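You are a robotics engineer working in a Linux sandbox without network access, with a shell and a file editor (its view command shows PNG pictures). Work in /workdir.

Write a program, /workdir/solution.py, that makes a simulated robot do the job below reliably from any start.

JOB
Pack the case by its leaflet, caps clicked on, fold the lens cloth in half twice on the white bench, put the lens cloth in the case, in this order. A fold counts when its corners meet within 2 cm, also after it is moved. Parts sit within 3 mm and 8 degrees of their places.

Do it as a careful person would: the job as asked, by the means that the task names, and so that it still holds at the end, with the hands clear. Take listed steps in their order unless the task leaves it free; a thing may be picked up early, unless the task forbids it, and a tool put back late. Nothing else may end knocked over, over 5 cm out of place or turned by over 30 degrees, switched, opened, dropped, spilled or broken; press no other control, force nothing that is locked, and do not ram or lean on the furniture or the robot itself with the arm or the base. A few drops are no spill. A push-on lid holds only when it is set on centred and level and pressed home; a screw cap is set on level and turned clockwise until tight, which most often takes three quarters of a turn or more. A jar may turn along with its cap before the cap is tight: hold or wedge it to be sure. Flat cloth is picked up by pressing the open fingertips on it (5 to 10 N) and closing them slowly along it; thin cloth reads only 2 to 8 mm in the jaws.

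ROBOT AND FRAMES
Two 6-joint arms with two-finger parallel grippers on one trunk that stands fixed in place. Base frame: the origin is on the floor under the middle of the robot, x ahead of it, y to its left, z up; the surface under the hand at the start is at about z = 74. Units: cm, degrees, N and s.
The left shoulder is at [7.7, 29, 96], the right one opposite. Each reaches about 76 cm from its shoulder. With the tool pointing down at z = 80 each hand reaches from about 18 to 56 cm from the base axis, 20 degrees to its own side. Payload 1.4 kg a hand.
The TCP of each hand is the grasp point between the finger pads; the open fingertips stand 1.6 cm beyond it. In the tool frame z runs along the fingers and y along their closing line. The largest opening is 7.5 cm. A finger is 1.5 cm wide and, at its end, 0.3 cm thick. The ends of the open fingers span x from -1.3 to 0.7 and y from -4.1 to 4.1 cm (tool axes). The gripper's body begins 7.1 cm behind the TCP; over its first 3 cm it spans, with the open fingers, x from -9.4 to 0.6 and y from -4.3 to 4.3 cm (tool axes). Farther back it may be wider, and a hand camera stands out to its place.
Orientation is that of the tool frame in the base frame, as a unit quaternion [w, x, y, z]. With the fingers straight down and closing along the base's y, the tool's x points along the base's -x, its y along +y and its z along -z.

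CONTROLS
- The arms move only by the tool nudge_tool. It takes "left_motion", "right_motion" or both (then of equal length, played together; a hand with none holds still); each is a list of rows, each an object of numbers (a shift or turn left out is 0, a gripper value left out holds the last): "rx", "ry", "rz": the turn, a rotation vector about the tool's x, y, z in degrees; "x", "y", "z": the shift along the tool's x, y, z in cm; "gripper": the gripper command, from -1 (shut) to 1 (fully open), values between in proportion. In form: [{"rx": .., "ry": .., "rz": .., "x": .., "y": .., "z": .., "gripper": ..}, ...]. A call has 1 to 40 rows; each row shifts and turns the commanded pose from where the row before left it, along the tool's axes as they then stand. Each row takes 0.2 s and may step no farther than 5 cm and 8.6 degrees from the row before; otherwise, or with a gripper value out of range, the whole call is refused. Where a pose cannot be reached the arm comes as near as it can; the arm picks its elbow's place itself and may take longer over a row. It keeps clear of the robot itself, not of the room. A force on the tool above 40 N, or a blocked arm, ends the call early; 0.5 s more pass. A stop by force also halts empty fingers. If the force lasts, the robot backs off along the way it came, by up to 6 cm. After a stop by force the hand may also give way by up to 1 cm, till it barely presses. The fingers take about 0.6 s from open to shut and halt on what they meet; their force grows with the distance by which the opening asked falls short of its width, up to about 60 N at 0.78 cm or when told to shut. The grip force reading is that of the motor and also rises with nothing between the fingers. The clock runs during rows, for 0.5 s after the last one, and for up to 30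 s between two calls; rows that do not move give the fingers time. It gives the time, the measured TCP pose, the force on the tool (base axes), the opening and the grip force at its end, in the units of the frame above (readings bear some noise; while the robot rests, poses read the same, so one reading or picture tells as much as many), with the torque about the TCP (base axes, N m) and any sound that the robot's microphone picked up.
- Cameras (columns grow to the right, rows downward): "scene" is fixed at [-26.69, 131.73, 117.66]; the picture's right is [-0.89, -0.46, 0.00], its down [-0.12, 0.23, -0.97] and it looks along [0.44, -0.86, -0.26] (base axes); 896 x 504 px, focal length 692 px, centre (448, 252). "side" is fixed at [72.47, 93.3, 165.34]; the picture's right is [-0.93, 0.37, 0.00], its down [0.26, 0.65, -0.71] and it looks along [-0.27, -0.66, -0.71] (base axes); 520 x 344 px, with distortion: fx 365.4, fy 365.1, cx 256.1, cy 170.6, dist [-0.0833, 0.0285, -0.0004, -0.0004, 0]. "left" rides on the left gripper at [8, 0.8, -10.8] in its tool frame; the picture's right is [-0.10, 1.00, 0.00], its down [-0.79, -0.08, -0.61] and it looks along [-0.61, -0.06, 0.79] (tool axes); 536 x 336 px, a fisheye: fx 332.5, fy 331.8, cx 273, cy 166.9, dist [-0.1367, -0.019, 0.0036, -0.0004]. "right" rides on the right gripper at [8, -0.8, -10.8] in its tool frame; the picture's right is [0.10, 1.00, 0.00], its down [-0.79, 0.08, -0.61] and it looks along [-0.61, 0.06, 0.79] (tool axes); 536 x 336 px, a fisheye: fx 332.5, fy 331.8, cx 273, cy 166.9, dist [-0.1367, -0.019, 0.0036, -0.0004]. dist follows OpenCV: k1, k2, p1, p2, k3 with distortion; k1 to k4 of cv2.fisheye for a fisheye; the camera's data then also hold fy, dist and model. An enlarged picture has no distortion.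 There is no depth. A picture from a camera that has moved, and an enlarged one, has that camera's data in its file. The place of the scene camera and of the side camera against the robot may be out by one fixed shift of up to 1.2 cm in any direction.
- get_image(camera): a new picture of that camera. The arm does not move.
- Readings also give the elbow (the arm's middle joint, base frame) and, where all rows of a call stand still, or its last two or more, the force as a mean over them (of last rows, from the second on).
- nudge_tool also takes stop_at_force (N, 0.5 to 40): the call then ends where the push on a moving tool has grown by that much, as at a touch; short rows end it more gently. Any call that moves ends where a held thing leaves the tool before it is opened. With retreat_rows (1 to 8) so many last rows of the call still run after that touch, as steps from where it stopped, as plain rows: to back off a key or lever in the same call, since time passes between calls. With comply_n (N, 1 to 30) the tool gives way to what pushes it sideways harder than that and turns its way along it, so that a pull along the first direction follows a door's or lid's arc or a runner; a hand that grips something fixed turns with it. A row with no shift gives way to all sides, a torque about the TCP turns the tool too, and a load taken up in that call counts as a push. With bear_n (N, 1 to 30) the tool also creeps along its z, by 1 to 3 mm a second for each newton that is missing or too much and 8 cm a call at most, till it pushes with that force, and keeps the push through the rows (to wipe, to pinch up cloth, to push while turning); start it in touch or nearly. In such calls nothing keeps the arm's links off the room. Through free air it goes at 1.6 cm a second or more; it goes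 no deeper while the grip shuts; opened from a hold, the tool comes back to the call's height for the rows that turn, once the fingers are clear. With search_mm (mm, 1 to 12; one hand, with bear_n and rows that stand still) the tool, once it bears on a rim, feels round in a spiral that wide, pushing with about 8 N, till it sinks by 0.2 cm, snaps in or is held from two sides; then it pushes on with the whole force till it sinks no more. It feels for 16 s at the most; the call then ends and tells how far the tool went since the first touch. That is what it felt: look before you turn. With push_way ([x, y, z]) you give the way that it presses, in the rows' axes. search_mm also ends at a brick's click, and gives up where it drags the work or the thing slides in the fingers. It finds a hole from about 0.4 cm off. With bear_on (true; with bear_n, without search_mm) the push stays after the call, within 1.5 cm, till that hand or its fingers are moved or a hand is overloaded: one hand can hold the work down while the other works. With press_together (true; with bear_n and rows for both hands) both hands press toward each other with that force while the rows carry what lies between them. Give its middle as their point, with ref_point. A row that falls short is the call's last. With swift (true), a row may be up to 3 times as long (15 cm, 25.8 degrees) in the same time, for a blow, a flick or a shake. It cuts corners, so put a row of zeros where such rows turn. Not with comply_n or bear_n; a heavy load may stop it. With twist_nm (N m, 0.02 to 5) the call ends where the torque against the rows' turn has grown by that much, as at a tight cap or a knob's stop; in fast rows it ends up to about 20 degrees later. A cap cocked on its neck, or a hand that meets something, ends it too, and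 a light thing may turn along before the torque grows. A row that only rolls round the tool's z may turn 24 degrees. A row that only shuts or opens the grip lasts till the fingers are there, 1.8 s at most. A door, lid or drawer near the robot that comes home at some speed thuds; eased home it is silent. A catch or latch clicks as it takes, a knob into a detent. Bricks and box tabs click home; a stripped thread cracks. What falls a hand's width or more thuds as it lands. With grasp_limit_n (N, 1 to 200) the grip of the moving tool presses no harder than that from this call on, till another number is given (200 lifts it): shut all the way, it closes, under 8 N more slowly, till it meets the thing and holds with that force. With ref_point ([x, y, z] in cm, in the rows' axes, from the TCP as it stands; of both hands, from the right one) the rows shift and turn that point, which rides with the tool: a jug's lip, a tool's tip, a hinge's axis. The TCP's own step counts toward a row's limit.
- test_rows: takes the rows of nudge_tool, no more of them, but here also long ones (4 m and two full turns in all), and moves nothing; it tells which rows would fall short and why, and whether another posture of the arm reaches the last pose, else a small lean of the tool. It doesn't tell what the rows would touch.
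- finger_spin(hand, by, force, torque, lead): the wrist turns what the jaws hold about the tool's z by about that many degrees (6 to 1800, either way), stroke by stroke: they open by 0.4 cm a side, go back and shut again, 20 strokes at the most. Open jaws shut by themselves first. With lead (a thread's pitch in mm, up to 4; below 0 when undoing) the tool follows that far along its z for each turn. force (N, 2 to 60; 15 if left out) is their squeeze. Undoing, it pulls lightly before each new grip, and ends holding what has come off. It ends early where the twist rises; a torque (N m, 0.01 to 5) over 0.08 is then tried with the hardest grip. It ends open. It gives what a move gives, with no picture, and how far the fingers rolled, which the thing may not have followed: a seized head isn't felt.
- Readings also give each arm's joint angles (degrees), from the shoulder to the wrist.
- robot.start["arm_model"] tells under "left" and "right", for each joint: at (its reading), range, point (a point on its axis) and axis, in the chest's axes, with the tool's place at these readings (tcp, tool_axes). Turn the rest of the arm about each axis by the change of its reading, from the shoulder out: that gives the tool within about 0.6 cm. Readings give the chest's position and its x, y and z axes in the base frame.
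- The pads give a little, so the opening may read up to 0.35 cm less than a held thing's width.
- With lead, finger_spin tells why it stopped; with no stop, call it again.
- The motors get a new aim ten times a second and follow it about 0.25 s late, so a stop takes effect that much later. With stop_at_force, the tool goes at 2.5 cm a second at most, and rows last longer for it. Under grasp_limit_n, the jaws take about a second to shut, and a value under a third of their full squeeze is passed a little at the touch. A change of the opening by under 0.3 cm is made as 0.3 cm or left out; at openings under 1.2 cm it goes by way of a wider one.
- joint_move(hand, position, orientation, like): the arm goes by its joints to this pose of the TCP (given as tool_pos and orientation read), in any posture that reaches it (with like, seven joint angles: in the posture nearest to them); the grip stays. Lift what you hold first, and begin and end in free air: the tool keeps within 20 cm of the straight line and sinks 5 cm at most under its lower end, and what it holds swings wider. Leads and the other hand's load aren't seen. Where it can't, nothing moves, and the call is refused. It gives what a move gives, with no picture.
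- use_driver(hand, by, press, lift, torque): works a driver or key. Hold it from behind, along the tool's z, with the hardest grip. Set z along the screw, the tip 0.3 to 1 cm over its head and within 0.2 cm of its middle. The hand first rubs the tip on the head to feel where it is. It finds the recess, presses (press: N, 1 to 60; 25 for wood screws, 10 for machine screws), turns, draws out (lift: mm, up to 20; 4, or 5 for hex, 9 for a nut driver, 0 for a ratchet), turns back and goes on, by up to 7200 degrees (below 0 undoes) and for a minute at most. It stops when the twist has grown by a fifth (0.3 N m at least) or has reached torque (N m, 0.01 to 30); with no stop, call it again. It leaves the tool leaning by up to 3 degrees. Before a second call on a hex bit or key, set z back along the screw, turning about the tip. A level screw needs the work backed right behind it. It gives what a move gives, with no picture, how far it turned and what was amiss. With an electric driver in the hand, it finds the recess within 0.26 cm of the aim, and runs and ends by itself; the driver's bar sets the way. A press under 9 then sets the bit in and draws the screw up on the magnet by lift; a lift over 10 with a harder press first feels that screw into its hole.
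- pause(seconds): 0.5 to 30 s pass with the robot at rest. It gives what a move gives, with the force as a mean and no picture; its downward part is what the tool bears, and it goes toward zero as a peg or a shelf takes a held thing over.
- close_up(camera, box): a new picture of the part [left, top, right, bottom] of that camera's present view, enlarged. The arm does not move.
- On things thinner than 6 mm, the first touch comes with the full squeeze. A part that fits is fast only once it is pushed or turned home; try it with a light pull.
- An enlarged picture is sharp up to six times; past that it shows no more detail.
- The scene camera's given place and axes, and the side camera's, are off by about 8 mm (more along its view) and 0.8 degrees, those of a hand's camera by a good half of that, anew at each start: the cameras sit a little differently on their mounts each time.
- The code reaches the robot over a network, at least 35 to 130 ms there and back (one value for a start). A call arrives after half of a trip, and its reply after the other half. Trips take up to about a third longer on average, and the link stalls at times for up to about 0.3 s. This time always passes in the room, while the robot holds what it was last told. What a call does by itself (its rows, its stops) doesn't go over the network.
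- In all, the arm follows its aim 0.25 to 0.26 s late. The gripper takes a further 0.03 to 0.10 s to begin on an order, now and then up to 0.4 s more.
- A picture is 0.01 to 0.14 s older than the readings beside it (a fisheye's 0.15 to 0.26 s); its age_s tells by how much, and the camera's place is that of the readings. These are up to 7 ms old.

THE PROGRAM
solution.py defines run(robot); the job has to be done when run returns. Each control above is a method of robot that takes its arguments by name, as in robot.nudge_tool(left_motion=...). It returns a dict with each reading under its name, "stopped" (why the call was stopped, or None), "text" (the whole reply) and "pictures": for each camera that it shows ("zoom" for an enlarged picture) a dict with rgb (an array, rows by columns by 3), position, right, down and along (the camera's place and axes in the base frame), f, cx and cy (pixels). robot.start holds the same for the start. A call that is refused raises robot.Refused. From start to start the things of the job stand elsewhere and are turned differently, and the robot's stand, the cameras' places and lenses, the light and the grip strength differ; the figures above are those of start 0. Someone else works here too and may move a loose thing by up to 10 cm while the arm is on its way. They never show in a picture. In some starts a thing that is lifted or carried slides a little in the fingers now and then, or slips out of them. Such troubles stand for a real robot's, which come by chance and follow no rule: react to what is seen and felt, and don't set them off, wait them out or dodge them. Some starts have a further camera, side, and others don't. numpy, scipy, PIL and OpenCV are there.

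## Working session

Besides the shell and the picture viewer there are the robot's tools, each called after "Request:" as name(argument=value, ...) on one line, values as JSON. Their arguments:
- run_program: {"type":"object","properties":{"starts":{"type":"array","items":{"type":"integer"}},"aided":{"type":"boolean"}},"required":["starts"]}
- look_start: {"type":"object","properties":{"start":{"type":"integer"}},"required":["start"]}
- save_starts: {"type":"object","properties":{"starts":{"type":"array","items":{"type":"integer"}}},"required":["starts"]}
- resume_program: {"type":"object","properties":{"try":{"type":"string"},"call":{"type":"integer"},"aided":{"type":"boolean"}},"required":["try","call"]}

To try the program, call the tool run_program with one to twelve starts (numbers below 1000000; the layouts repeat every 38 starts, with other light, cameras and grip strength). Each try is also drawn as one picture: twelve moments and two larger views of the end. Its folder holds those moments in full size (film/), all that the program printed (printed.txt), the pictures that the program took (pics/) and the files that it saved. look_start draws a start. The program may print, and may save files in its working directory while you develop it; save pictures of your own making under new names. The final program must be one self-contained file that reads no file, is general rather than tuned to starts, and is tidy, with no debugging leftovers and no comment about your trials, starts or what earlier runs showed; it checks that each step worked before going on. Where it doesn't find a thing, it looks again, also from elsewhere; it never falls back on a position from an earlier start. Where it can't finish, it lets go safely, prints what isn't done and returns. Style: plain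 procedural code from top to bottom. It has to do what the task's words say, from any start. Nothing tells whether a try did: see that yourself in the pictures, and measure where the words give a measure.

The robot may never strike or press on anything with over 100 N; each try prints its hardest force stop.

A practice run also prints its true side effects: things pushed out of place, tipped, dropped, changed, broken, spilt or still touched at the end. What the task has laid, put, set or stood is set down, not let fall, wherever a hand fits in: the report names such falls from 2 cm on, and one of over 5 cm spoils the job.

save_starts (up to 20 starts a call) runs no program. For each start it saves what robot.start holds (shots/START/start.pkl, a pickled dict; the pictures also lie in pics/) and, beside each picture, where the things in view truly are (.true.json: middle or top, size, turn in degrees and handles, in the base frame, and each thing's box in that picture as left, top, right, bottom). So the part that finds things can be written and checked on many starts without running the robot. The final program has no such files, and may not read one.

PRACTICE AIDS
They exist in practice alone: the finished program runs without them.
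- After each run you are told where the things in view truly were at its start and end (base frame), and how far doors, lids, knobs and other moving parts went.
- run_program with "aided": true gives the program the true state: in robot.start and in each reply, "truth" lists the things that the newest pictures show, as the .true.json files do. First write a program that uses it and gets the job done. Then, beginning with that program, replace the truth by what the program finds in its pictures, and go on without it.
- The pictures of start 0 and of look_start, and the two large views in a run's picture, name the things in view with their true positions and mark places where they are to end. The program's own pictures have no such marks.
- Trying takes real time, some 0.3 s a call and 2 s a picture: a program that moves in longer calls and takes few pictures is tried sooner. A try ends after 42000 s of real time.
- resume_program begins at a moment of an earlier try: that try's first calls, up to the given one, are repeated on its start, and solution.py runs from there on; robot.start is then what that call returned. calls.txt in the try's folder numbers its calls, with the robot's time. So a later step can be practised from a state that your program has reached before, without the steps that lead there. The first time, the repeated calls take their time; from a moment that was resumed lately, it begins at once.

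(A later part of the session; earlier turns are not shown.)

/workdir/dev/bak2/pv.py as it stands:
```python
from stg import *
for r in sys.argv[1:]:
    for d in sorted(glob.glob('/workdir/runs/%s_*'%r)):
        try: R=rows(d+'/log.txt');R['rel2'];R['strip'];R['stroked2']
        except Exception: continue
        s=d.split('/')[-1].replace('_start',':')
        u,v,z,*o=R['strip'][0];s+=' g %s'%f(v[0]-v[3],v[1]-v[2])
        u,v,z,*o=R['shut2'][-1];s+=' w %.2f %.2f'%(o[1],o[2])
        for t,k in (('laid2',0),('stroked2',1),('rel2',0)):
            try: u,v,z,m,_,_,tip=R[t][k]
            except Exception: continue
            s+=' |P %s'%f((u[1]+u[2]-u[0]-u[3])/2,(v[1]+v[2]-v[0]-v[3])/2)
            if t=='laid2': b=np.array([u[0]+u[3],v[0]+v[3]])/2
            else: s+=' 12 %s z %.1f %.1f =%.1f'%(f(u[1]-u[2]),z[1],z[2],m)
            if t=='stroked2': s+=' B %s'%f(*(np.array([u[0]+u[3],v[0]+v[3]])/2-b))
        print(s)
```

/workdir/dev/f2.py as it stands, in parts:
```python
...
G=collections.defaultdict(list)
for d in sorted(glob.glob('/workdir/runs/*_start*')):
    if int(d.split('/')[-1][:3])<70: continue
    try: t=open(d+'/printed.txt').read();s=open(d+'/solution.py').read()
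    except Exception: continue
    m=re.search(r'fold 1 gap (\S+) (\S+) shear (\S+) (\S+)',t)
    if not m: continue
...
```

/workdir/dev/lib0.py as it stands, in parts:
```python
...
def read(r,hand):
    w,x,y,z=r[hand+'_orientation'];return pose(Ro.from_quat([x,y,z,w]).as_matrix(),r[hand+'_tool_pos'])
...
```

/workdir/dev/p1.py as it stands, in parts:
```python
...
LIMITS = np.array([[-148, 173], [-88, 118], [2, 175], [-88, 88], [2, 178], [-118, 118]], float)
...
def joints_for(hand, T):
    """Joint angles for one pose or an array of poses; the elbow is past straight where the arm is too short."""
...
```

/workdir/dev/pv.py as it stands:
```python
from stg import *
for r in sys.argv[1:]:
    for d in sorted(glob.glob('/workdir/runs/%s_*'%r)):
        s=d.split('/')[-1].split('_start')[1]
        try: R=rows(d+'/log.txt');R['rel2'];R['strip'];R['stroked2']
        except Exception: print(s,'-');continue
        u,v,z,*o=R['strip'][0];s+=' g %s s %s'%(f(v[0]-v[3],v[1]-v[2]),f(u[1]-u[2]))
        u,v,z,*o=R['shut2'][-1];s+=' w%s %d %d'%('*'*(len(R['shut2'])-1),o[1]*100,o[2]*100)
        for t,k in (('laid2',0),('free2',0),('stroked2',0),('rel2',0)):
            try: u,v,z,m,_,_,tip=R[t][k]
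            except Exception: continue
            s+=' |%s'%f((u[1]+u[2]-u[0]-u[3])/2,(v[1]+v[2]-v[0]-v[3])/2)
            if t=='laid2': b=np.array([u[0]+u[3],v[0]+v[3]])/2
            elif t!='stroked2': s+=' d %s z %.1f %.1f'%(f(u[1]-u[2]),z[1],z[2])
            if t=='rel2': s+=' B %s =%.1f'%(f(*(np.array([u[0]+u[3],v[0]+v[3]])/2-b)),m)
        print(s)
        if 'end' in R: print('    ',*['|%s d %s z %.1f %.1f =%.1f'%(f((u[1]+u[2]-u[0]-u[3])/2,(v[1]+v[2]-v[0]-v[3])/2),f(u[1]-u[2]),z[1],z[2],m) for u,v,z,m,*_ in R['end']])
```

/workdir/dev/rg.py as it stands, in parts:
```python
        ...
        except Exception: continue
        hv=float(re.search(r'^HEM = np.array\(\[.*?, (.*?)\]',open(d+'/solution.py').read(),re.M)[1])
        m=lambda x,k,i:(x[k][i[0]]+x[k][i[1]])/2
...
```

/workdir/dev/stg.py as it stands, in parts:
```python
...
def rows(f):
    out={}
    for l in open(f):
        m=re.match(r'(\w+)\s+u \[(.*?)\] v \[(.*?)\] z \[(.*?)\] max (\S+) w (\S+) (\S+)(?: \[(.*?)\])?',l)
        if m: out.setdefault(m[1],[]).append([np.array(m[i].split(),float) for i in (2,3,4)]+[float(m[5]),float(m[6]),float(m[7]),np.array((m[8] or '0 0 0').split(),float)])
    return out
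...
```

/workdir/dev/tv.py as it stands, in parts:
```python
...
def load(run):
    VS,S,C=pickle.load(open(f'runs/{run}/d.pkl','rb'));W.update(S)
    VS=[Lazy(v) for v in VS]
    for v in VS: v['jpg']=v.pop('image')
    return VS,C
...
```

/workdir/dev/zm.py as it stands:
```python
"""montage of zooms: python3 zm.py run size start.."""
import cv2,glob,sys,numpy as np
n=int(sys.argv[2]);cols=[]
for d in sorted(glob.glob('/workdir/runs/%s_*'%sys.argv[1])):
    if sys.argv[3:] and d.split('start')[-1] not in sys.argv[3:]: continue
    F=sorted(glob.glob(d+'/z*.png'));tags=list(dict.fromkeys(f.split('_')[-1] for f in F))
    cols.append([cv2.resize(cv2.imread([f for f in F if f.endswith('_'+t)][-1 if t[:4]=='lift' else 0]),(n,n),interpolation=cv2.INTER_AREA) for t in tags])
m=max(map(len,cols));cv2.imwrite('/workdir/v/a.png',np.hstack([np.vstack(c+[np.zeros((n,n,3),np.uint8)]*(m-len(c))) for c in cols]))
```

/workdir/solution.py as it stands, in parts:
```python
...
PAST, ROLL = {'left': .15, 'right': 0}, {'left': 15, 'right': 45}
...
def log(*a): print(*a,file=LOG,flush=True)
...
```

```bash
cd /workdir/dev; python3 pv.py 104; grep -h "jam\|behind" ../runs/104*/log.txt | sed 's/aim //' | tr '\n' ';'; python3 zm.py 104 150
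```

```text
2664 g -2.9 +.2 s +1.2 w 18 21 |-3.0 -1.4 |+.2 -.7 d -.1 z 0.1 1.2 |+.3 -.2 |+.2 -.4 d +.0 z 0.4 1.0 B +.2 -.8 =2.4
     |+.4 -.1 d +.0 z 0.4 1.0 =2.5
2671 g -.2 +.2 s +.9 w** 18 28 |-4.6 -7.7 |-3.3 -7.2 d +8.2 z 0.9 0.5 |-2.8 -6.7 |-3.5 -6.8 d +9.2 z 1.0 0.5 B +.1 -.5 =14.5
     |-3.5 -6.5 d +9.5 z 0.9 0.4 =14.3
2690 g -.1 -.3 s +.6 w 26 48 |-3.5 -.8 |-1.2 -.4 d +1.2 z 1.9 1.9 |-.1 -.1 |-.3 -.3 d +.8 z 1.1 1.5 B -.6 +.0 =1.7
     |+.0 -.1 d +1.0 z 0.2 1.8 =1.9
2702 g +.9 +.2 s +.4 w 54 41 |-3.5 +.0 |-.3 +.2 d +2.1 z 1.3 2.0 |+.2 +.4 |+.1 +.3 d +1.4 z 1.1 1.5 B -.5 +.1 =1.8
     |+.2 +.5 d +1.2 z 0.6 1.4 =1.7
2709 g +.4 +.0 s +.5 w 26 30 |-3.5 -1.2 |-1.2 -.4 d +1.6 z 2.1 1.8 |+.3 -.1 |+.1 -.1 d +1.1 z 1.2 1.2 B -.5 -.1 =1.3
     |+.2 +.2 d +1.1 z 0.3 1.1 =1.4
2740 g -2.1 +.1 s +2.0 w* 15 23 |-7.7 -5.6 |-6.6 -5.5 d +9.5 z 0.3 1.5 |-4.6 -5.9 |-5.1 -5.5 d +7.8 z 0.4 0.5 B -.4 -.5 =13.7
     |-5.0 -5.4 d +7.9 z 0.6 0.5 =13.6
2747 g +.8 +.2 s +.4 w* 107 26 |-3.5 -3.4 |-1.2 -2.2 d +2.2 z 2.1 1.6 |+.3 -1.7 |+.1 -1.8 d +1.9 z 1.4 1.3 B -.2 -.4 =2.7
     |+.7 -1.6 d +2.0 z 1.2 1.4 =2.7
2766 g +.0 -.2 s +.7 w 31 42 |-3.7 -1.6 |-.3 -0.9 d +1.4 z 1.8 2.1 |+.6 -.6 |+.4 -.7 d +.7 z 0.9 1.1 B -.7 +.3 =1.7
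     |+.8 -.6 d +.6 z 0.6 1.1 =1.6
2778 g +1.1 +.1 s +.8 w* 15 34 |-7.0 -6.5 |-6.0 -6.2 d +9.0 z 2.0 1.4 |-3.7 -5.9 |-3.8 -5.7 d +6.7 z 2.0 0.6 B -.6 +.1 =13.2
     |-2.9 -5.0 d +7.4 z 0.8 0.5 =12.8
2785 g +1.1 -.1 s +.3 w***** 21 25 |-8.6 -9.0 |-9.1 -8.4 d +4.0 z 0.5 1.7 |-5.8 -9.0 |-3.4 -7.9 d +11.4 z 0.8 1.0 B -.3 +.0 =16.1
     |-3.2 -7.8 d +12.6 z 0.1 1.0 =15.8
behind 0.0;behind 0.0;behind 0.0;behind 0.0;behind 0.0;behind 0.44;jam right 0.63;jam right 0.26;jam left 1.18;jam left 1.07;behind 0.0;behind 0.0;jam right 0.61;jam right 0.34;behind 0.09;jam right 0.63;jam right 0.36;behind 0.11;
```

View /workdir/v/a.png

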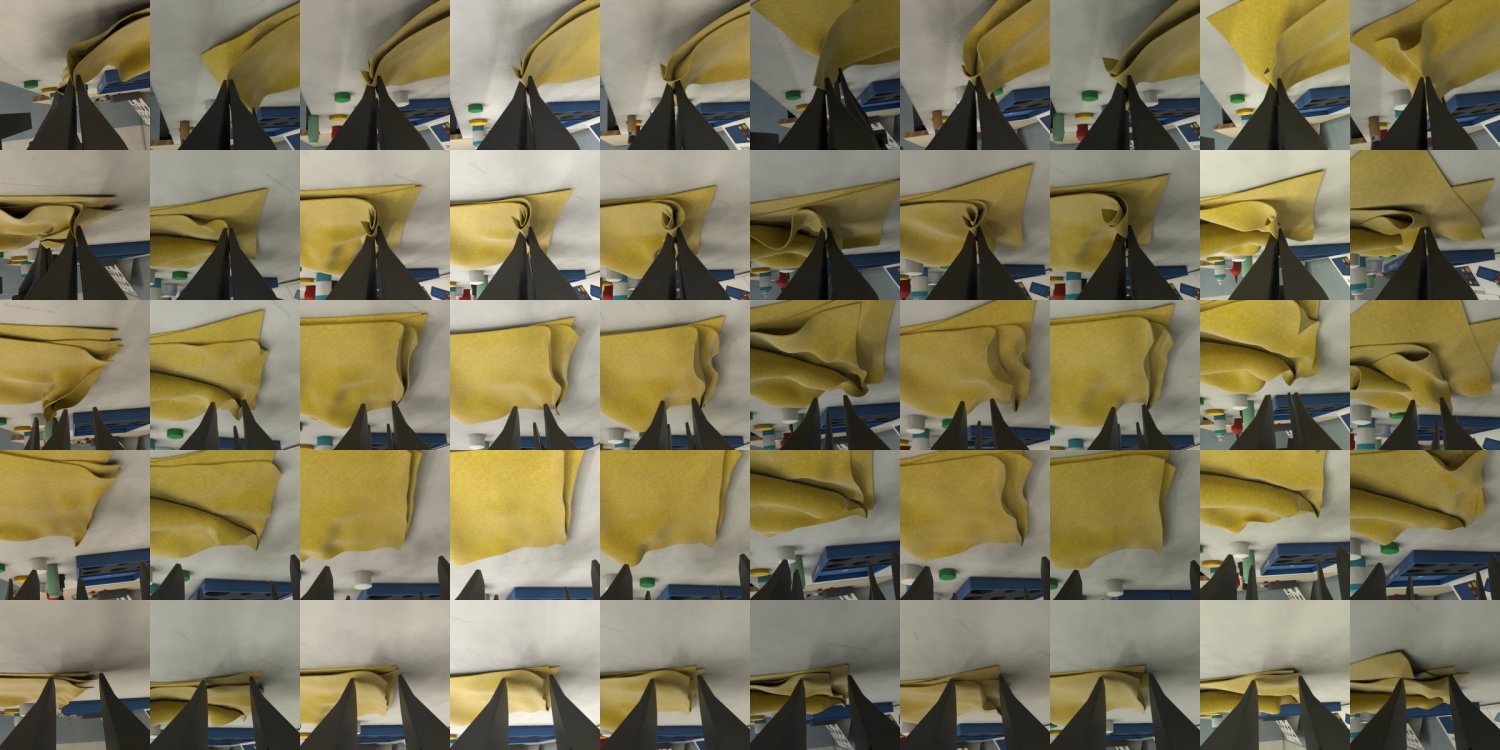

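```bash
cd /workdir/runs; for s in 2747 2778 2785 2671; do echo "# $s"; grep -E "^(landed2|shut2|lifted2|   !)" 104_start$s/log.txt | head -4 | sed 's/  */ /g' | cut -c1-130; done; for s in 2664 2740 2702 2778; do echo "# $s"; sed -n '/STAGE FLAT/,/STAGE STRIP/p' 104_start$s/log.txt | grep -v "^cost" | sed 's/  */ /g' | cut -c1-150; done
```

```text
# 2747
 ! 98 stopped in row 5 (left hand): the force on the tool passed its limit at 47 N (the readings are from after the stop) (hand on
landed2 u [28.6 0.4 0. 28.2] v [ 0.5 0.2 0. -0.3] z [0.2 0.1 0.1 0.1] max 28.6 w 4.66 4.66 [ 1.3 -4.4 1.4] 99
shut2 u [27.8 -0.2 -0.5 27.5] v [ 0.8 -1.7 -1.7 -0.2] z [0.2 0.2 0.1 0.1] max 28.5 w 0.0 0.26 [ 3.4 -3.6 -0. ] 109
landed2 u [26.1 -1.4 -1.6 26. ] v [ 1.6 -4.8 -4.6 0.6] z [0.2 0.2 0.1 0.1] max 28.4 w 4.74 0.26 [ 1.2 -6. 0.2] 125
# 2778
landed2 u [28.9 0.8 0. 28.1] v [ 0.6 0.1 0. -0.5] z [0.2 0.2 0.1 0.1] max 28.9 w 4.67 4.67 [ 1.2 -5.1 0.9] 100
shut2 u [27.3 -0.8 -1. 27.2] v [ 0.4 -2. -1.2 -0.6] z [0.2 0.5 0.1 0.1] max 28.3 w 0.0 0.34 [ 3.2 -4.7 0.1] 108
landed2 u [27. -0.9 -1.1 26.9] v [ 0.5 -3.1 -2.4 -0.5] z [0.2 1. 0.1 0.1] max 28.3 w 4.75 0.34 [ 0.3 -5.5 0.3] 124
shut2 u [27. 1.8 -1.1 26.9] v [ 0.5 -3.9 -2.5 -0.5] z [0.2 0.2 0.1 0.1] max 28.3 w 0.15 0.34 [ 1.5 -5.2 -0. ] 128
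# 2785
 ! 101 stopped in row 6 (left hand): the force on the tool passed its limit at 44 N (the readings are from after the stop) (hand o
landed2 u [28.5 0.3 0. 28.1] v [ 0.5 -0.1 0. -0.6] z [0.2 0.2 0.1 0.1] max 28.5 w 4.69 4.69 [ 1.3 -5.2 1.8] 104
shut2 u [27.9 -0.3 -0.4 27.8] v [ 0.6 -1.2 -0.9 -0.5] z [0.2 0.2 0.1 0.1] max 28.4 w 0.0 0.36 [ 3.4 -4.8 1.4] 112
landed2 u [27.3 -0.7 -0.8 27.2] v [ 0.8 -2.8 -2.5 -0.3] z [0.2 0.2 0.1 0.1] max 28.2 w 4.77 0.36 [ 2.5 -6.2 1.1] 128
# 2671
landed2 u [29.1 0.9 0. 28.2] v [-0. 0.2 0. 0.2] z [0.2 0.1 0.1 0.1] max 29.1 w 4.66 4.66 [ 1.7 -2.9 0.6] 103
shut2 u [28.2 0. -0.5 27.5] v [-0. -1.4 -1.6 0.1] z [0.2 0.1 0.1 0.1] max 28.8 w 0.0 0.28 [ 3.6 -2.8 0.2] 109
landed2 u [27.1 -0.8 -0.9 26.9] v [ 1.1 -3. -3.1 0.6] z [0.2 0.2 0.1 0.1] max 28.4 w 4.78 0.28 [ 3. -5.7 1.5] 125
shut2 u [27.1 -0.8 -0.9 26.9] v [ 1.2 -3.3 -3.4 0.6] z [0.2 0.2 0.1 0.1] max 28.3 w 0.0 0.28 [ 2.7 -5.7 1. ] 129
# 2664
STAGE FLAT call 38 82.8 158 (array([45.99, 25.72]), 87.79740142822266, 27.56578826904297, 28.584266662597656)
aim right [60.95 11.67] [32.31 12.98] -0.1569972094513055
aim left [60.09 38.73] [32.25 40.24] 0.31699932294831346
fold [47.16 7.73] -10 [ 0. 35. 0.] [ 0. 15. 0.]
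 ! 56 stopped in row 4 (left hand): the held thing left the tool; the commanded pose is now the measured one stopped in row 4 (left hand): the held th
 ! 73 None left hand out of reach, approached as far as the arm can: row 2 (row 2: the arm would meet the other arm; short by 2.3 cm and 4.0 degrees)
 ! 75 None left hand out of reach, approached as far as the arm can: row 2 (row 2: the arm would meet the other arm; short by 3.4 cm and 6.0 degrees)
 ! 77 None left hand out of reach, approached as far as the arm can: row 3 (row 3: the arm would meet the other arm; short by 1.1 cm and 3.0 degrees)
 ! 79 None left hand out of reach, approached as far as the arm can: row 2 (row 2: the arm would meet the other arm; short by 1.5 cm and 3.0 degrees)
 TROUBLE <run_path>.Trouble: there is no free way for the left hand
 ! 84 None right hand out of reach, approached as far as the arm can: row 4 (row 4: the arm would meet the other arm; short by 0.5 cm and 0.0 degrees)
STAGE STRIP call 93 211.6 566 (array([45.16, 13.71]), 65.170654296875, 16.55405044555664, 27.248388290405273)
# 2740
STAGE FLAT call 38 80.5 160 (array([46.32, 25.69]), 89.44908905029297, 27.89531898498535, 27.912147521972656)
aim right [61.14 11.75] [32.34 12.92] -0.03197941626508148
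aim left [60.25 38.75] [32.45 40.02] 0.5361758067938287
fold [45.81 12.39] 10 [ 0. 35. 0.] [ 0. 15. 0.]
STAGE STRIP call 77 188.1 444 (array([44.85, 18.47]), 100.6849136352539, 15.009367942810059, 29.508262634277344)
# 2702
STAGE FLAT call 38 81.0 154 (array([46.14, 25.7 ]), 87.77603912353516, 27.617155075073242, 28.398120880126953)
aim right [61.05 11.32] [32.29 12.86] -0.338413059918222
aim left [60.36 38.87] [32.45 40.2 ] 0.26121291312702094
fold [43.64 13.99] 20 [ 0. 35. 0.] [ 0. 15. 0.]
STAGE STRIP call 76 181.6 457 (array([41.42, 19.59]), 110.99871826171875, 14.317177772521973, 28.370512008666992)
# 2778
STAGE FLAT call 42 91.0 165 (array([46.55, 25.9 ]), 88.28164672851562, 27.459922790527344, 27.944704055786133)
aim right [60.94 11.19] [32.23 12.85] -0.7852223690583592
aim left [60.31 38.88] [32.6 40.45] 0.29974257364963774
fold [43.85 14.1 ] 20 [ 0. 35. 0.] [ 0. 15. 0.]
STAGE STRIP call 79 194.3 487 (array([42.25, 19.55]), 106.8086929321289, 14.15080451965332, 28.380308151245117)
```

```bash
cd /workdir; python3 - <<'E'
import pickle,numpy as np
np.set_printoptions(precision=1,suppress=True,linewidth=200)
for s in (2664,2740,2702):
    V,S,C=pickle.load(open('runs/104_start%d/d.pkl'%s,'rb'));print('#',s)
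    for i,c in enumerate(C[:80]):
        if c and i>48 and min(c['left_width'],c['right_width'])<3.6: print(i+1,c.get('by','')[-10:],c['left_width'],c['right_width'],np.array(c['left_tool_pos']),np.array(c['right_tool_pos']),'S' if c['stopped'] else '')
E
ls runs/104_start2740/film runs/104_start2664/film | tr '\n' ' '; grep "   ! 56" runs/104_start2664/log.txt
```

```text
# 2664
54 ther pinch 1.44 1.35 [46.6 38.7 75.8] [46.3 13.6 76.7] 
55 ress pinch 1.44 1.32 [46.6 38.7 75.8] [46.4 13.6 77. ] 
56  1.38 1.32 [46.7 38.8 76. ] [46.5 13.7 77.2] S
57  1.38 1.32 [46.7 38.8 76. ] [46.5 13.7 77.2] 
58 ress pinch 1.35 1.32 [46.7 38.8 76. ] [46.5 13.6 77. ] 
59 ther pinch 0.66 0.24 [46.7 38.8 76. ] [46.3 13.7 77. ] 
60 ress pinch 0.63 0.18 [46.7 38.8 76. ] [46.5 13.8 77.3] 
61 ress pinch 0.66 0.18 [46.8 38.8 76. ] [46.5 13.8 77.3] 
62  glide_all 0.15 0.18 [46.7 38.7 77.5] [46.4 13.6 78. ] 
63  glide_all 0.15 0.18 [46.5 38.6 79.1] [46.4 13.6 79.6] 
64  move_line 0.15 0.18 [46.2 38.4 93. ] [45.8 13.7 93.2] 
65  move_line 0.12 0.18 [62.9 29.8 90.6] [37.2 26.1 91.2] 
66  move_line 0.12 0.18 [63.2 28.  88.7] [37.  24.6 88.4] 
67  move_line 0.12 0.18 [62.4 21.5 86.9] [35.9 20.8 86.8] 
68  move_line 0.12 0.18 [61.6 15.7 83.8] [35.1 16.8 83.6] 
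69  move_line 0.12 0.18 [60.5 10.4 80.1] [34.4 13.6 80.1] 
70  move_line 0.12 0.18 [60.3  5.1 78.2] [33.7 10.1 77.9] 
71 ow unpinch 3.48 3.51 [60.5  5.2 78.4] [33.7 10.4 78.1] 
72  glide_all 3.48 3.51 [55.7  7.3 77.2] [33.6 10.2 83.9] 
73  7.47 3.51 [53.4  8.4 76.3] [33.6 10.2 83.9] 
74 low travel 7.47 3.51 [53.5  8.4 76.5] [33.6 10.2 83.9] 
75  7.47 3.51 [52.9  8.8 76.3] [33.6 10.2 83.9] 
76 llow glide 7.47 3.51 [53.1  8.8 76.4] [33.6 10.2 83.9] 
77  7.47 3.51 [50.2  9.9 76.2] [33.6 10.2 83.9] 
78 low travel 7.47 3.51 [50.2  9.9 76.3] [33.6 10.2 83.9] 
79  7.47 3.51 [48.6 10.8 76. ] [33.6 10.2 83.9] 
80 llow glide 7.47 3.51 [48.7 10.7 76.3] [33.6 10.2 83.9] 
# 2740
53 ther pinch 1.34 1.36 [46.9 38.5 75.7] [46.1 13.7 76.7] 
54 ress pinch 1.34 1.34 [46.9 38.5 75.7] [46.1 13.9 77. ] 
55 ress pinch 1.36 1.34 [46.9 38.6 75.9] [46.1 13.9 77. ] 
56 ther pinch 0.17 0.19 [46.9 38.5 75.9] [46.2 13.9 77. ] 
57 ress pinch 0.17 0.19 [46.9 38.5 75.9] [46.3 14.  77.1] 
58 ress pinch 0.17 0.19 [46.9 38.5 76. ] [46.3 14.  77.1] 
59  glide_all 0.17 0.19 [46.6 38.5 76.9] [46.  13.9 78.2] 
60  glide_all 0.17 0.19 [46.3 38.4 78.5] [45.9 13.7 80. ] 
61  move_line 0.17 0.19 [46.1 38.2 92.5] [45.4 14.1 93.6] 
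62  move_line 0.17 0.19 [53.7 37.7 90.9] [30.6 26.6 91.1] 
63  move_line 0.17 0.19 [54.2 35.9 88.5] [30.6 25.3 88.9] 
64  move_line 0.17 0.19 [55.4 30.  86.3] [31.1 21.1 86.9] 
65  move_line 0.17 0.19 [56.4 24.1 83. ] [31.8 17.  83.7] 
66  move_line 0.17 0.19 [57.1 19.5 79.5] [32.2 13.8 80.2] 
67  move_line 0.17 0.19 [58.3 13.6 77.4] [32.9 10.2 78. ] 
68 ow unpinch 3.51 3.49 [58.1 13.7 77.1] [33.  10.3 78.1] 
69  glide_all 3.51 3.49 [57.9 13.9 82.5] [32.8 10.2 84. ] 
70 low travel 7.5 3.49 [ 29.1  47.8 103.4] [32.8 10.2 84. ] 
# 2702
54 ther pinch 1.32 1.4 [46.8 38.7 75.8] [46.2 13.5 76.7] 
55 ress pinch 1.32 1.43 [46.8 38.7 75.8] [46.2 13.7 77. ] 
56 ress pinch 1.32 1.43 [46.8 38.8 75.9] [46.2 13.7 77. ] 
57 ther pinch 0.19 0.19 [46.8 38.7 75.9] [46.2 13.7 77. ] 
58 ress pinch 0.19 0.16 [46.8 38.7 75.9] [46.2 13.8 77.2] 
59 ress pinch 0.19 0.16 [46.9 38.8 76. ] [46.2 13.8 77.2] 
60  glide_all 0.19 0.16 [46.6 38.8 77.3] [46.2 13.7 78.1] 
61  glide_all 0.19 0.16 [46.3 38.7 79.1] [46.  13.4 79.3] 
62  move_line 0.19 0.16 [46.1 38.5 92.8] [45.5 13.8 93.5] 
63  move_line 0.16 0.19 [47.  41.  91.1] [25.6 25.9 90.9] 
64  move_line 0.19 0.19 [48.3 39.  88.3] [26.2 24.2 88.2] 
65  move_line 0.19 0.19 [50.5 33.4 86.4] [27.9 20.3 86.5] 
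66  move_line 0.19 0.19 [52.7 27.8 83.1] [29.4 16.4 83.5] 
67  move_line 0.19 0.19 [54.5 23.3 79.7] [30.4 13.2 79.9] 
68  move_line 0.19 0.19 [56.  17.5 77.7] [31.7 10.1 77.9] 
69 ow unpinch 3.51 3.48 [56.  17.5 77.7] [31.6 10.3 78. ] 
70  glide_all 3.51 3.48 [55.9 17.7 83.3] [31.4 10.  83.7] 
71 low travel 7.51 3.48 [ 29.4  47.7 103.5] [31.4 10.  83.7] 
runs/104_start2664/film: 00_0s.png 01_20s.png 02_47s.png 03_75s.png 04_97s.png 05_120s.png 06_158s.png 07_193s.png 08_212s.png 09_250s.png 10_295s.png 11_331s.png  runs/104_start2740/film: 00_0s.png 01_19s.png 02_45s.png 03_73s.png 04_95s.png 05_129s.png 06_154s.png 07_188s.png 08_209s.png 09_247s.png 10_303s.png 11_343s.png    ! 56 stopped in row 4 (left hand): the held thing left the tool; the commanded pose is now the measured one stopped in row 4 (left hand): the held thing left the tool; the commanded pose is now the measured one
```

```bash
cd /workdir/dev; cat > f3.py <<'E'
import glob,re,numpy as np,pickle
np.set_printoptions(precision=2,suppress=True,linewidth=200)
A={'left':[],'right':[]}
for d in sorted(glob.glob('/workdir/runs/*_start*')):
    r=int(d.split('/')[-1][:3])
    if r<83: continue
    try: t=open(d+'/printed.txt').read();s=open(d+'/solution.py').read();L=open(d+'/log.txt').read();V,S,C=pickle.load(open(d+'/d.pkl','rb'))
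    except Exception: continue
    m=re.search(r'fold 1 gap (\S+) (\S+) shear (\S+) (\S+)',t)
    if not m: continue
    P=eval(re.search(r'^PAST, ROLL = (\{.*?\})',s,re.M)[1]);g=dict(zip(A,map(float,m.groups())))
    C=[c for c in C if c];k=[i for i,c in enumerate(C) if 'pinch' in c.get('by','') and max(c['left_width'],c['right_width'])<1.2]
    f=re.search(r'^fold \[.*?\] (\S+) \[(.*?)\] \[(.*?)\]',L,re.M);pit={'right':float(f[2].split()[1]),'left':float(f[3].split()[1])}
    for h in A:
        w=C[k[0]][h+'_width'] if k else -1
        A[h].append((P[h],g[h],w,pit[h],float(f[1])))
        if abs(g[h]-(.35 if h=='left' else 0))>1 or w>.4: print(d[14:].replace('_start',':'),h[0],P[h],'gap',g[h],'w',w,'pitch',pit[h],'line',f[1],'again'*('again' in L.split('STAGE STRIP')[0]))
for h in A:
    a=np.array(A[h]);ok=abs(a[:,1]-.2)<1.2;print(h,len(a),[(p,int((a[:,0]==p).sum())) for p in sorted(set(a[:,0].tolist()))])
    for j in (0,3,4): print('  ',[(p,int((ok&(a[:,j]==p)).sum()),round(float(a[ok&(a[:,j]==p),1].mean()),2),round(float(a[ok&(a[:,j]==p),1].std()),2)) for p in sorted(set(a[ok,j].tolist()))])
E
python3 f3.py
```

```text
086:1037 r -0.1 gap 2.9 w 0.0 pitch 35.0 line 10 
090:1030 l 0.4 gap 0.4 w 0.46 pitch 15.0 line 20 
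090:1037 r -0.1 gap 2.5 w 0.11 pitch 35.0 line 10 
090:1056 l 0.4 gap -0.8 w 0.14 pitch 5.0 line 10 
091:1125 r -0.1 gap 0.0 w 0.42 pitch 35.0 line -10 
092:1163 l 0.05 gap -2.8 w 0.32 pitch 15.0 line -10 
092:1220 l 0.05 gap -1.4 w 0.18 pitch 15.0 line 20 
095:1411 r -0.55 gap -1.3 w 0.15 pitch 25.0 line 0 
095:1417 r -0.55 gap -2.2 w 0.17 pitch 35.0 line 10 
095:1429 l 0.45 gap 0.9 w 0.42 pitch 15.0 line 0 
095:1436 l 0.45 gap -0.9 w 0.19 pitch 5.0 line 10 
096:2021 r -0.2 gap -3.2 w 0.0 pitch 25.0 line 0 again
096:2041 r -0.2 gap -2.1 w 0.19 pitch 25.0 line 0 
096:2043 l 0.35 gap 2.3 w 0.15 pitch 15.0 line 0 
097:2094 l 0.15 gap -2.5 w 0.23 pitch 15.0 line 0 
100:2208 l 0.15 gap 0.7 w 0.46 pitch 15.0 line 0 
102:2538 r 0 gap -1.7 w 0.21 pitch 35.0 line 20 
104:2664 l 0.15 gap -2.1 w 0.66 pitch 15.0 line -10 
104:2740 l 0.15 gap -2.1 w 0.17 pitch 15.0 line 10 
left 132 [(0.05, 12), (0.15, 49), (0.35, 22), (0.4, 38), (0.45, 11)]
   [(0.05, 10, 0.15, 0.38), (0.15, 46, 0.39, 0.41), (0.35, 21, 0.35, 0.39), (0.4, 38, 0.31, 0.44), (0.45, 11, 0.39, 0.56)]
   [(5.0, 26, -0.07, 0.33), (15.0, 100, 0.45, 0.39)]
   [(-10.0, 32, 0.22, 0.36), (0.0, 22, 0.28, 0.39), (10.0, 30, 0.28, 0.53), (20.0, 42, 0.5, 0.39)]
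right 132 [(-0.55, 11), (-0.3, 12), (-0.2, 10), (-0.1, 50), (0.0, 49)]
   [(-0.55, 9, -0.08, 0.13), (-0.3, 12, -0.08, 0.14), (-0.2, 8, -0.16, 0.09), (-0.1, 47, -0.1, 0.26), (0.0, 48, -0.02, 0.26)]
   [(25.0, 16, -0.19, 0.14), (35.0, 105, -0.06, 0.24), (45.0, 3, 0.23, 0.19)]
   [(-10.0, 33, -0.1, 0.27), (0.0, 21, -0.07, 0.21), (10.0, 28, -0.09, 0.27), (20.0, 42, -0.04, 0.2)]
```

```bash
cd /workdir; python3 - <<'E'
import pickle,numpy as np
np.set_printoptions(precision=1,suppress=True,linewidth=200)
exec(open('dev/p1.py').read())
V,S,C=pickle.load(open('runs/104_start2664/d.pkl','rb'))
for i in (68,69,70,71,72):
    c=C[i];print(i+1,np.array(c['left_joint angles']),c.get('command',{'left':np.eye(4)})['left'][:3,3],joints_for('left',c.get('command',{'left':np.eye(4)})['left']),np.array(c['right_joint angles']),[l[:150] for l in c['text'].split('\n') if 'allow' in l])
print(LIMITS.T,S['offset'])
E
sed -n '/^def joints_for/,/^def jacobian/p' dev/p1.py | head -50
```

```text
69 [ 24.5  66.1   0.   46.4  40.5 106.5  -1.1] [60.8 10.4 79.6] [ 24.7  67.1  45.9  39.8 107.3  -1.8] [ 56.5  40.    0.  121.9 -38.9 102.5  69.3] ["left joints allow a turn about the tool's z of: [120.0, -120.0]", "right joints allow a turn about the tool's z of: [40.0, -190.0]"]
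70 [25.7 72.4  0.  37.2 42.4 97.3 13.2] [59.8  4.7 77.2] [26.1 72.8 38.3 41.7 96.7 13.8] [ 57.8  37.5   0.  120.6 -22.6 110.5  68.6] ["left joints allow a turn about the tool's z of: [130.0, -100.0]", "right joints allow a turn about the tool's z of: [40.0, -190.0]"]
71 [25.6 72.3  0.  37.  42.3 97.5 13.2] [60.4  5.1 78.2] [25.7 72.4 37.2 42.4 97.3 13.2] [ 57.8  37.6   0.  120.6 -23.3 110.4  68.8] ["left joints allow a turn about the tool's z of: [130.0, -100.0]", "right joints allow a turn about the tool's z of: [40.0, -180.0]"]
72 [25.7 74.4  0.  32.9 57.9 97.5 13.2] [55.9  7.3 78.3] [25.6 73.  33.4 57.9 97.4 13.2] [ 57.8  27.4   0.  119.3 -11.8 110.3  68.6] ["left joints allow a turn about the tool's z of: [130.0, -100.0]", "right joints allow a turn about the tool's z of: [40.0, -20.0]"]
73 [25.7 75.7  0.  32.2 63.6 97.  12.7] [0. 0. 0.] [  109.1   166.1 -1615.9  -179.8    90.   -109.1] [ 57.8  27.4   0.  119.3 -11.8 110.3  68.6] ["left joints allow a turn about the tool's z of: [0.0, -100.0]"]
[[-148.  -88.    2.  -88.    2. -118.]
 [ 173.  118.  175.   88.  178.  118.]] {'left': array([-0.2, -0. ,  1.4,  1.7, -0.6,  0.9]), 'right': array([-0. , -0.3,  0.9,  3.5,  1.6,  0.6])}
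def joints_for(hand, T):
    """Joint angles for one pose or an array of poses; the elbow is past straight where the arm is too short."""
    s = SIDE[hand]
    x, z, p = T[..., :3, 0], T[..., :3, 2], T[..., :3, 3]
    wrist = p - 16.63 * z - 4.4 * x - [6, 30 * s, 96]
    azimuth = np.arctan2(wrist[..., 1], wrist[..., 0])
    c, n = np.cos(azimuth), np.sin(azimuth)
    z_out, z_side = z[..., 0] * c + z[..., 1] * n, z[..., 1] * c - z[..., 0] * n
    x_out, x_side = x[..., 0] * c + x[..., 1] * n, x[..., 1] * c - x[..., 0] * n
    dip = np.arctan2(-z[..., 2], z_out)
    dip = np.where(dip < -np.pi / 2, dip + 2 * np.pi, dip)
    swing = np.arcsin(np.clip(z_side, -1, 1))
    r = np.hypot(wrist[..., 0], wrist[..., 1]) - 2 - 7.4 * np.cos(dip)
    h = wrist[..., 2] + 7.4 * np.sin(dip)
    k = (r * r + h * h - UPPER_ARM ** 2 - FOREARM ** 2) / (2 * UPPER_ARM * FOREARM)
    bend = np.arccos(np.clip(k, -1, 1))
    shoulder = np.arctan2(r, h) - np.arctan2(FOREARM * np.sin(bend), UPPER_ARM + FOREARM * np.cos(bend))
    elbow = bend - ELBOW_BEND
    roll = np.arctan2(np.cos(swing) * x_side - np.sin(swing) * (x_out * np.cos(dip) - x[..., 2] * np.sin(dip)),
                      -x_out * np.sin(dip) - x[..., 2] * np.cos(dip))
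    return np.degrees(np.stack([-s * azimuth, shoulder, elbow + np.pi / 2 - 3 * np.maximum(k - 1, 0),
                                dip - shoulder - elbow, np.pi / 2 + s * swing, -s * roll], -1))


def joint_room(hand, T):
    """How many degrees the nearest joint stays from its limit or the elbow from straight."""
    q = np.array([joints_for(hand, T), joints_for(hand, shift(*-W['drift'][hand]) @ T) - W['offset'][hand]])
    return np.minimum(np.minimum(q - LIMITS[:, 0], LIMITS[:, 1] - q).min(-1), (q[..., 2] - 22) / 2).min(0)


def jacobian(hand, q, T):
```

```bash
cd /workdir/dev; cat > dp.py <<'E'
from stg import *
A=[]
for r in sys.argv[1:]:
    for d in sorted(glob.glob('/workdir/runs/%s_*'%r)):
        try:
            t=open(d+'/log.txt').read().split('STAGE PACKET')[0];open('/tmp/l.txt','w').write(t)
            R=rows('/tmp/l.txt');e=R['rel2'][0];a=R['landed2'][0];s=R['shut2'][0]
        except Exception: continue
        m=s[0]-a[0];u,v,z=e[:3]
        if s[4]>.05: A.append([m[1]-m[0],m[2]-m[3],m[3],s[4],u[1]-u[2] if len(R['shut2'])==1 else np.nan,z[1],z[2],e[3]])
A=np.array(A);np.set_printoptions(precision=2,suppress=True);print(len(A),np.nanmedian(A,0),np.nanstd(A,0))
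for k in (0,1):
  B=A[A[:,k].argsort()]
  for c in np.array_split(B,10): print(k,np.nanmedian(c,0),'w',(np.sort(c[:,3])*100).astype(int),'ok',(c[:,7]<2.05).mean().round(1))
E
python3 dp.py 091 092 094 095 096 097 101 102 103 104
```

```text
88 [ 2.8   3.2  -0.4   0.24  0.9   1.    1.1   2.  ] [1.16 0.65 0.15 0.16 4.7  0.41 0.4  5.57]
0 [ 1.2   2.6  -0.3   0.18  0.    0.2   0.7   3.1 ] w [13 15 16 18 18 20 22 26 31] ok 0.3
0 [ 2.3   2.9  -0.4   0.23  1.1   0.9   1.2   1.8 ] w [ 9 15 20 20 23 24 26 54 88] ok 0.6
0 [ 2.6  3.2 -0.3  0.2  0.7  0.7  0.8  1.8] w [14 18 19 19 20 23 28 83 88] ok 0.7
0 [ 2.7   3.2  -0.4   0.26  1.    0.9   1.4   1.7 ] w [20 21 23 25 26 30 40 42 85] ok 0.8
0 [ 2.8   3.3  -0.3   0.23  1.2   1.    1.1   2.2 ] w [15 18 20 20 23 24 26 30 55] ok 0.2
0 [ 2.9   3.2  -0.3   0.27  0.85  1.    1.1   1.6 ] w [23 27 27 27 27 28 28 33 35] ok 0.7
0 [ 3.    3.3  -0.4   0.24  1.1   1.    1.2   2.  ] w [16 17 24 24 24 26 27 38 62] ok 0.6
0 [ 3.1   3.3  -0.3   0.27  0.8   1.1   1.    1.9 ] w [22 24 25 25 27 27 28 43 53] ok 0.6
0 [ 3.25  3.55 -0.35  0.25  0.85  1.05  1.05  2.  ] w [17 21 22 24 26 26 27 27] ok 0.6
0 [ 3.85  3.7  -0.45  0.24  1.15  1.1   1.05  2.55] w [18 19 24 24 25 25 28 45] ok 0.4
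1 [ 1.5   2.   -0.3   0.18  0.75  0.4   0.7   3.5 ] w [ 9 13 15 18 18 20 26 31 88] ok 0.3
1 [ 2.7   2.9  -0.3   0.26  1.1   1.    1.1   1.9 ] w [17 18 20 24 26 30 43 85 88] ok 0.6
1 [ 2.8   3.1  -0.4   0.25  0.7   1.    1.1   2.  ] w [14 17 20 21 25 26 27 28 35] ok 0.6
1 [ 2.9   3.2  -0.3   0.27  0.9   1.    0.9   1.6 ] w [16 18 24 27 27 28 28 40 54] ok 0.8
1 [ 2.8   3.2  -0.3   0.29  1.    1.    1.1   2.1 ] w [19 20 22 23 28 30 33 55 83] ok 0.4
1 [ 2.9   3.3  -0.4   0.26  1.    1.    0.8   1.8 ] w [19 20 22 24 26 27 27 38 62] ok 0.6
1 [ 2.9   3.3  -0.4   0.23  0.8   1.    1.    1.7 ] w [15 16 19 20 23 23 24 25 26] ok 0.7
1 [ 3.    3.4  -0.3   0.25  0.7   1.1   1.    1.6 ] w [18 20 22 24 25 25 27 27 53] ok 0.6
1 [ 3.05  3.6  -0.4   0.24  0.7   0.6   1.4   2.15] w [15 23 23 24 24 26 27 45] ok 0.5
1 [ 3.5   3.8  -0.45  0.26  1.15  1.1   1.15  2.25] w [21 24 24 25 26 27 28 42] ok 0.4
```

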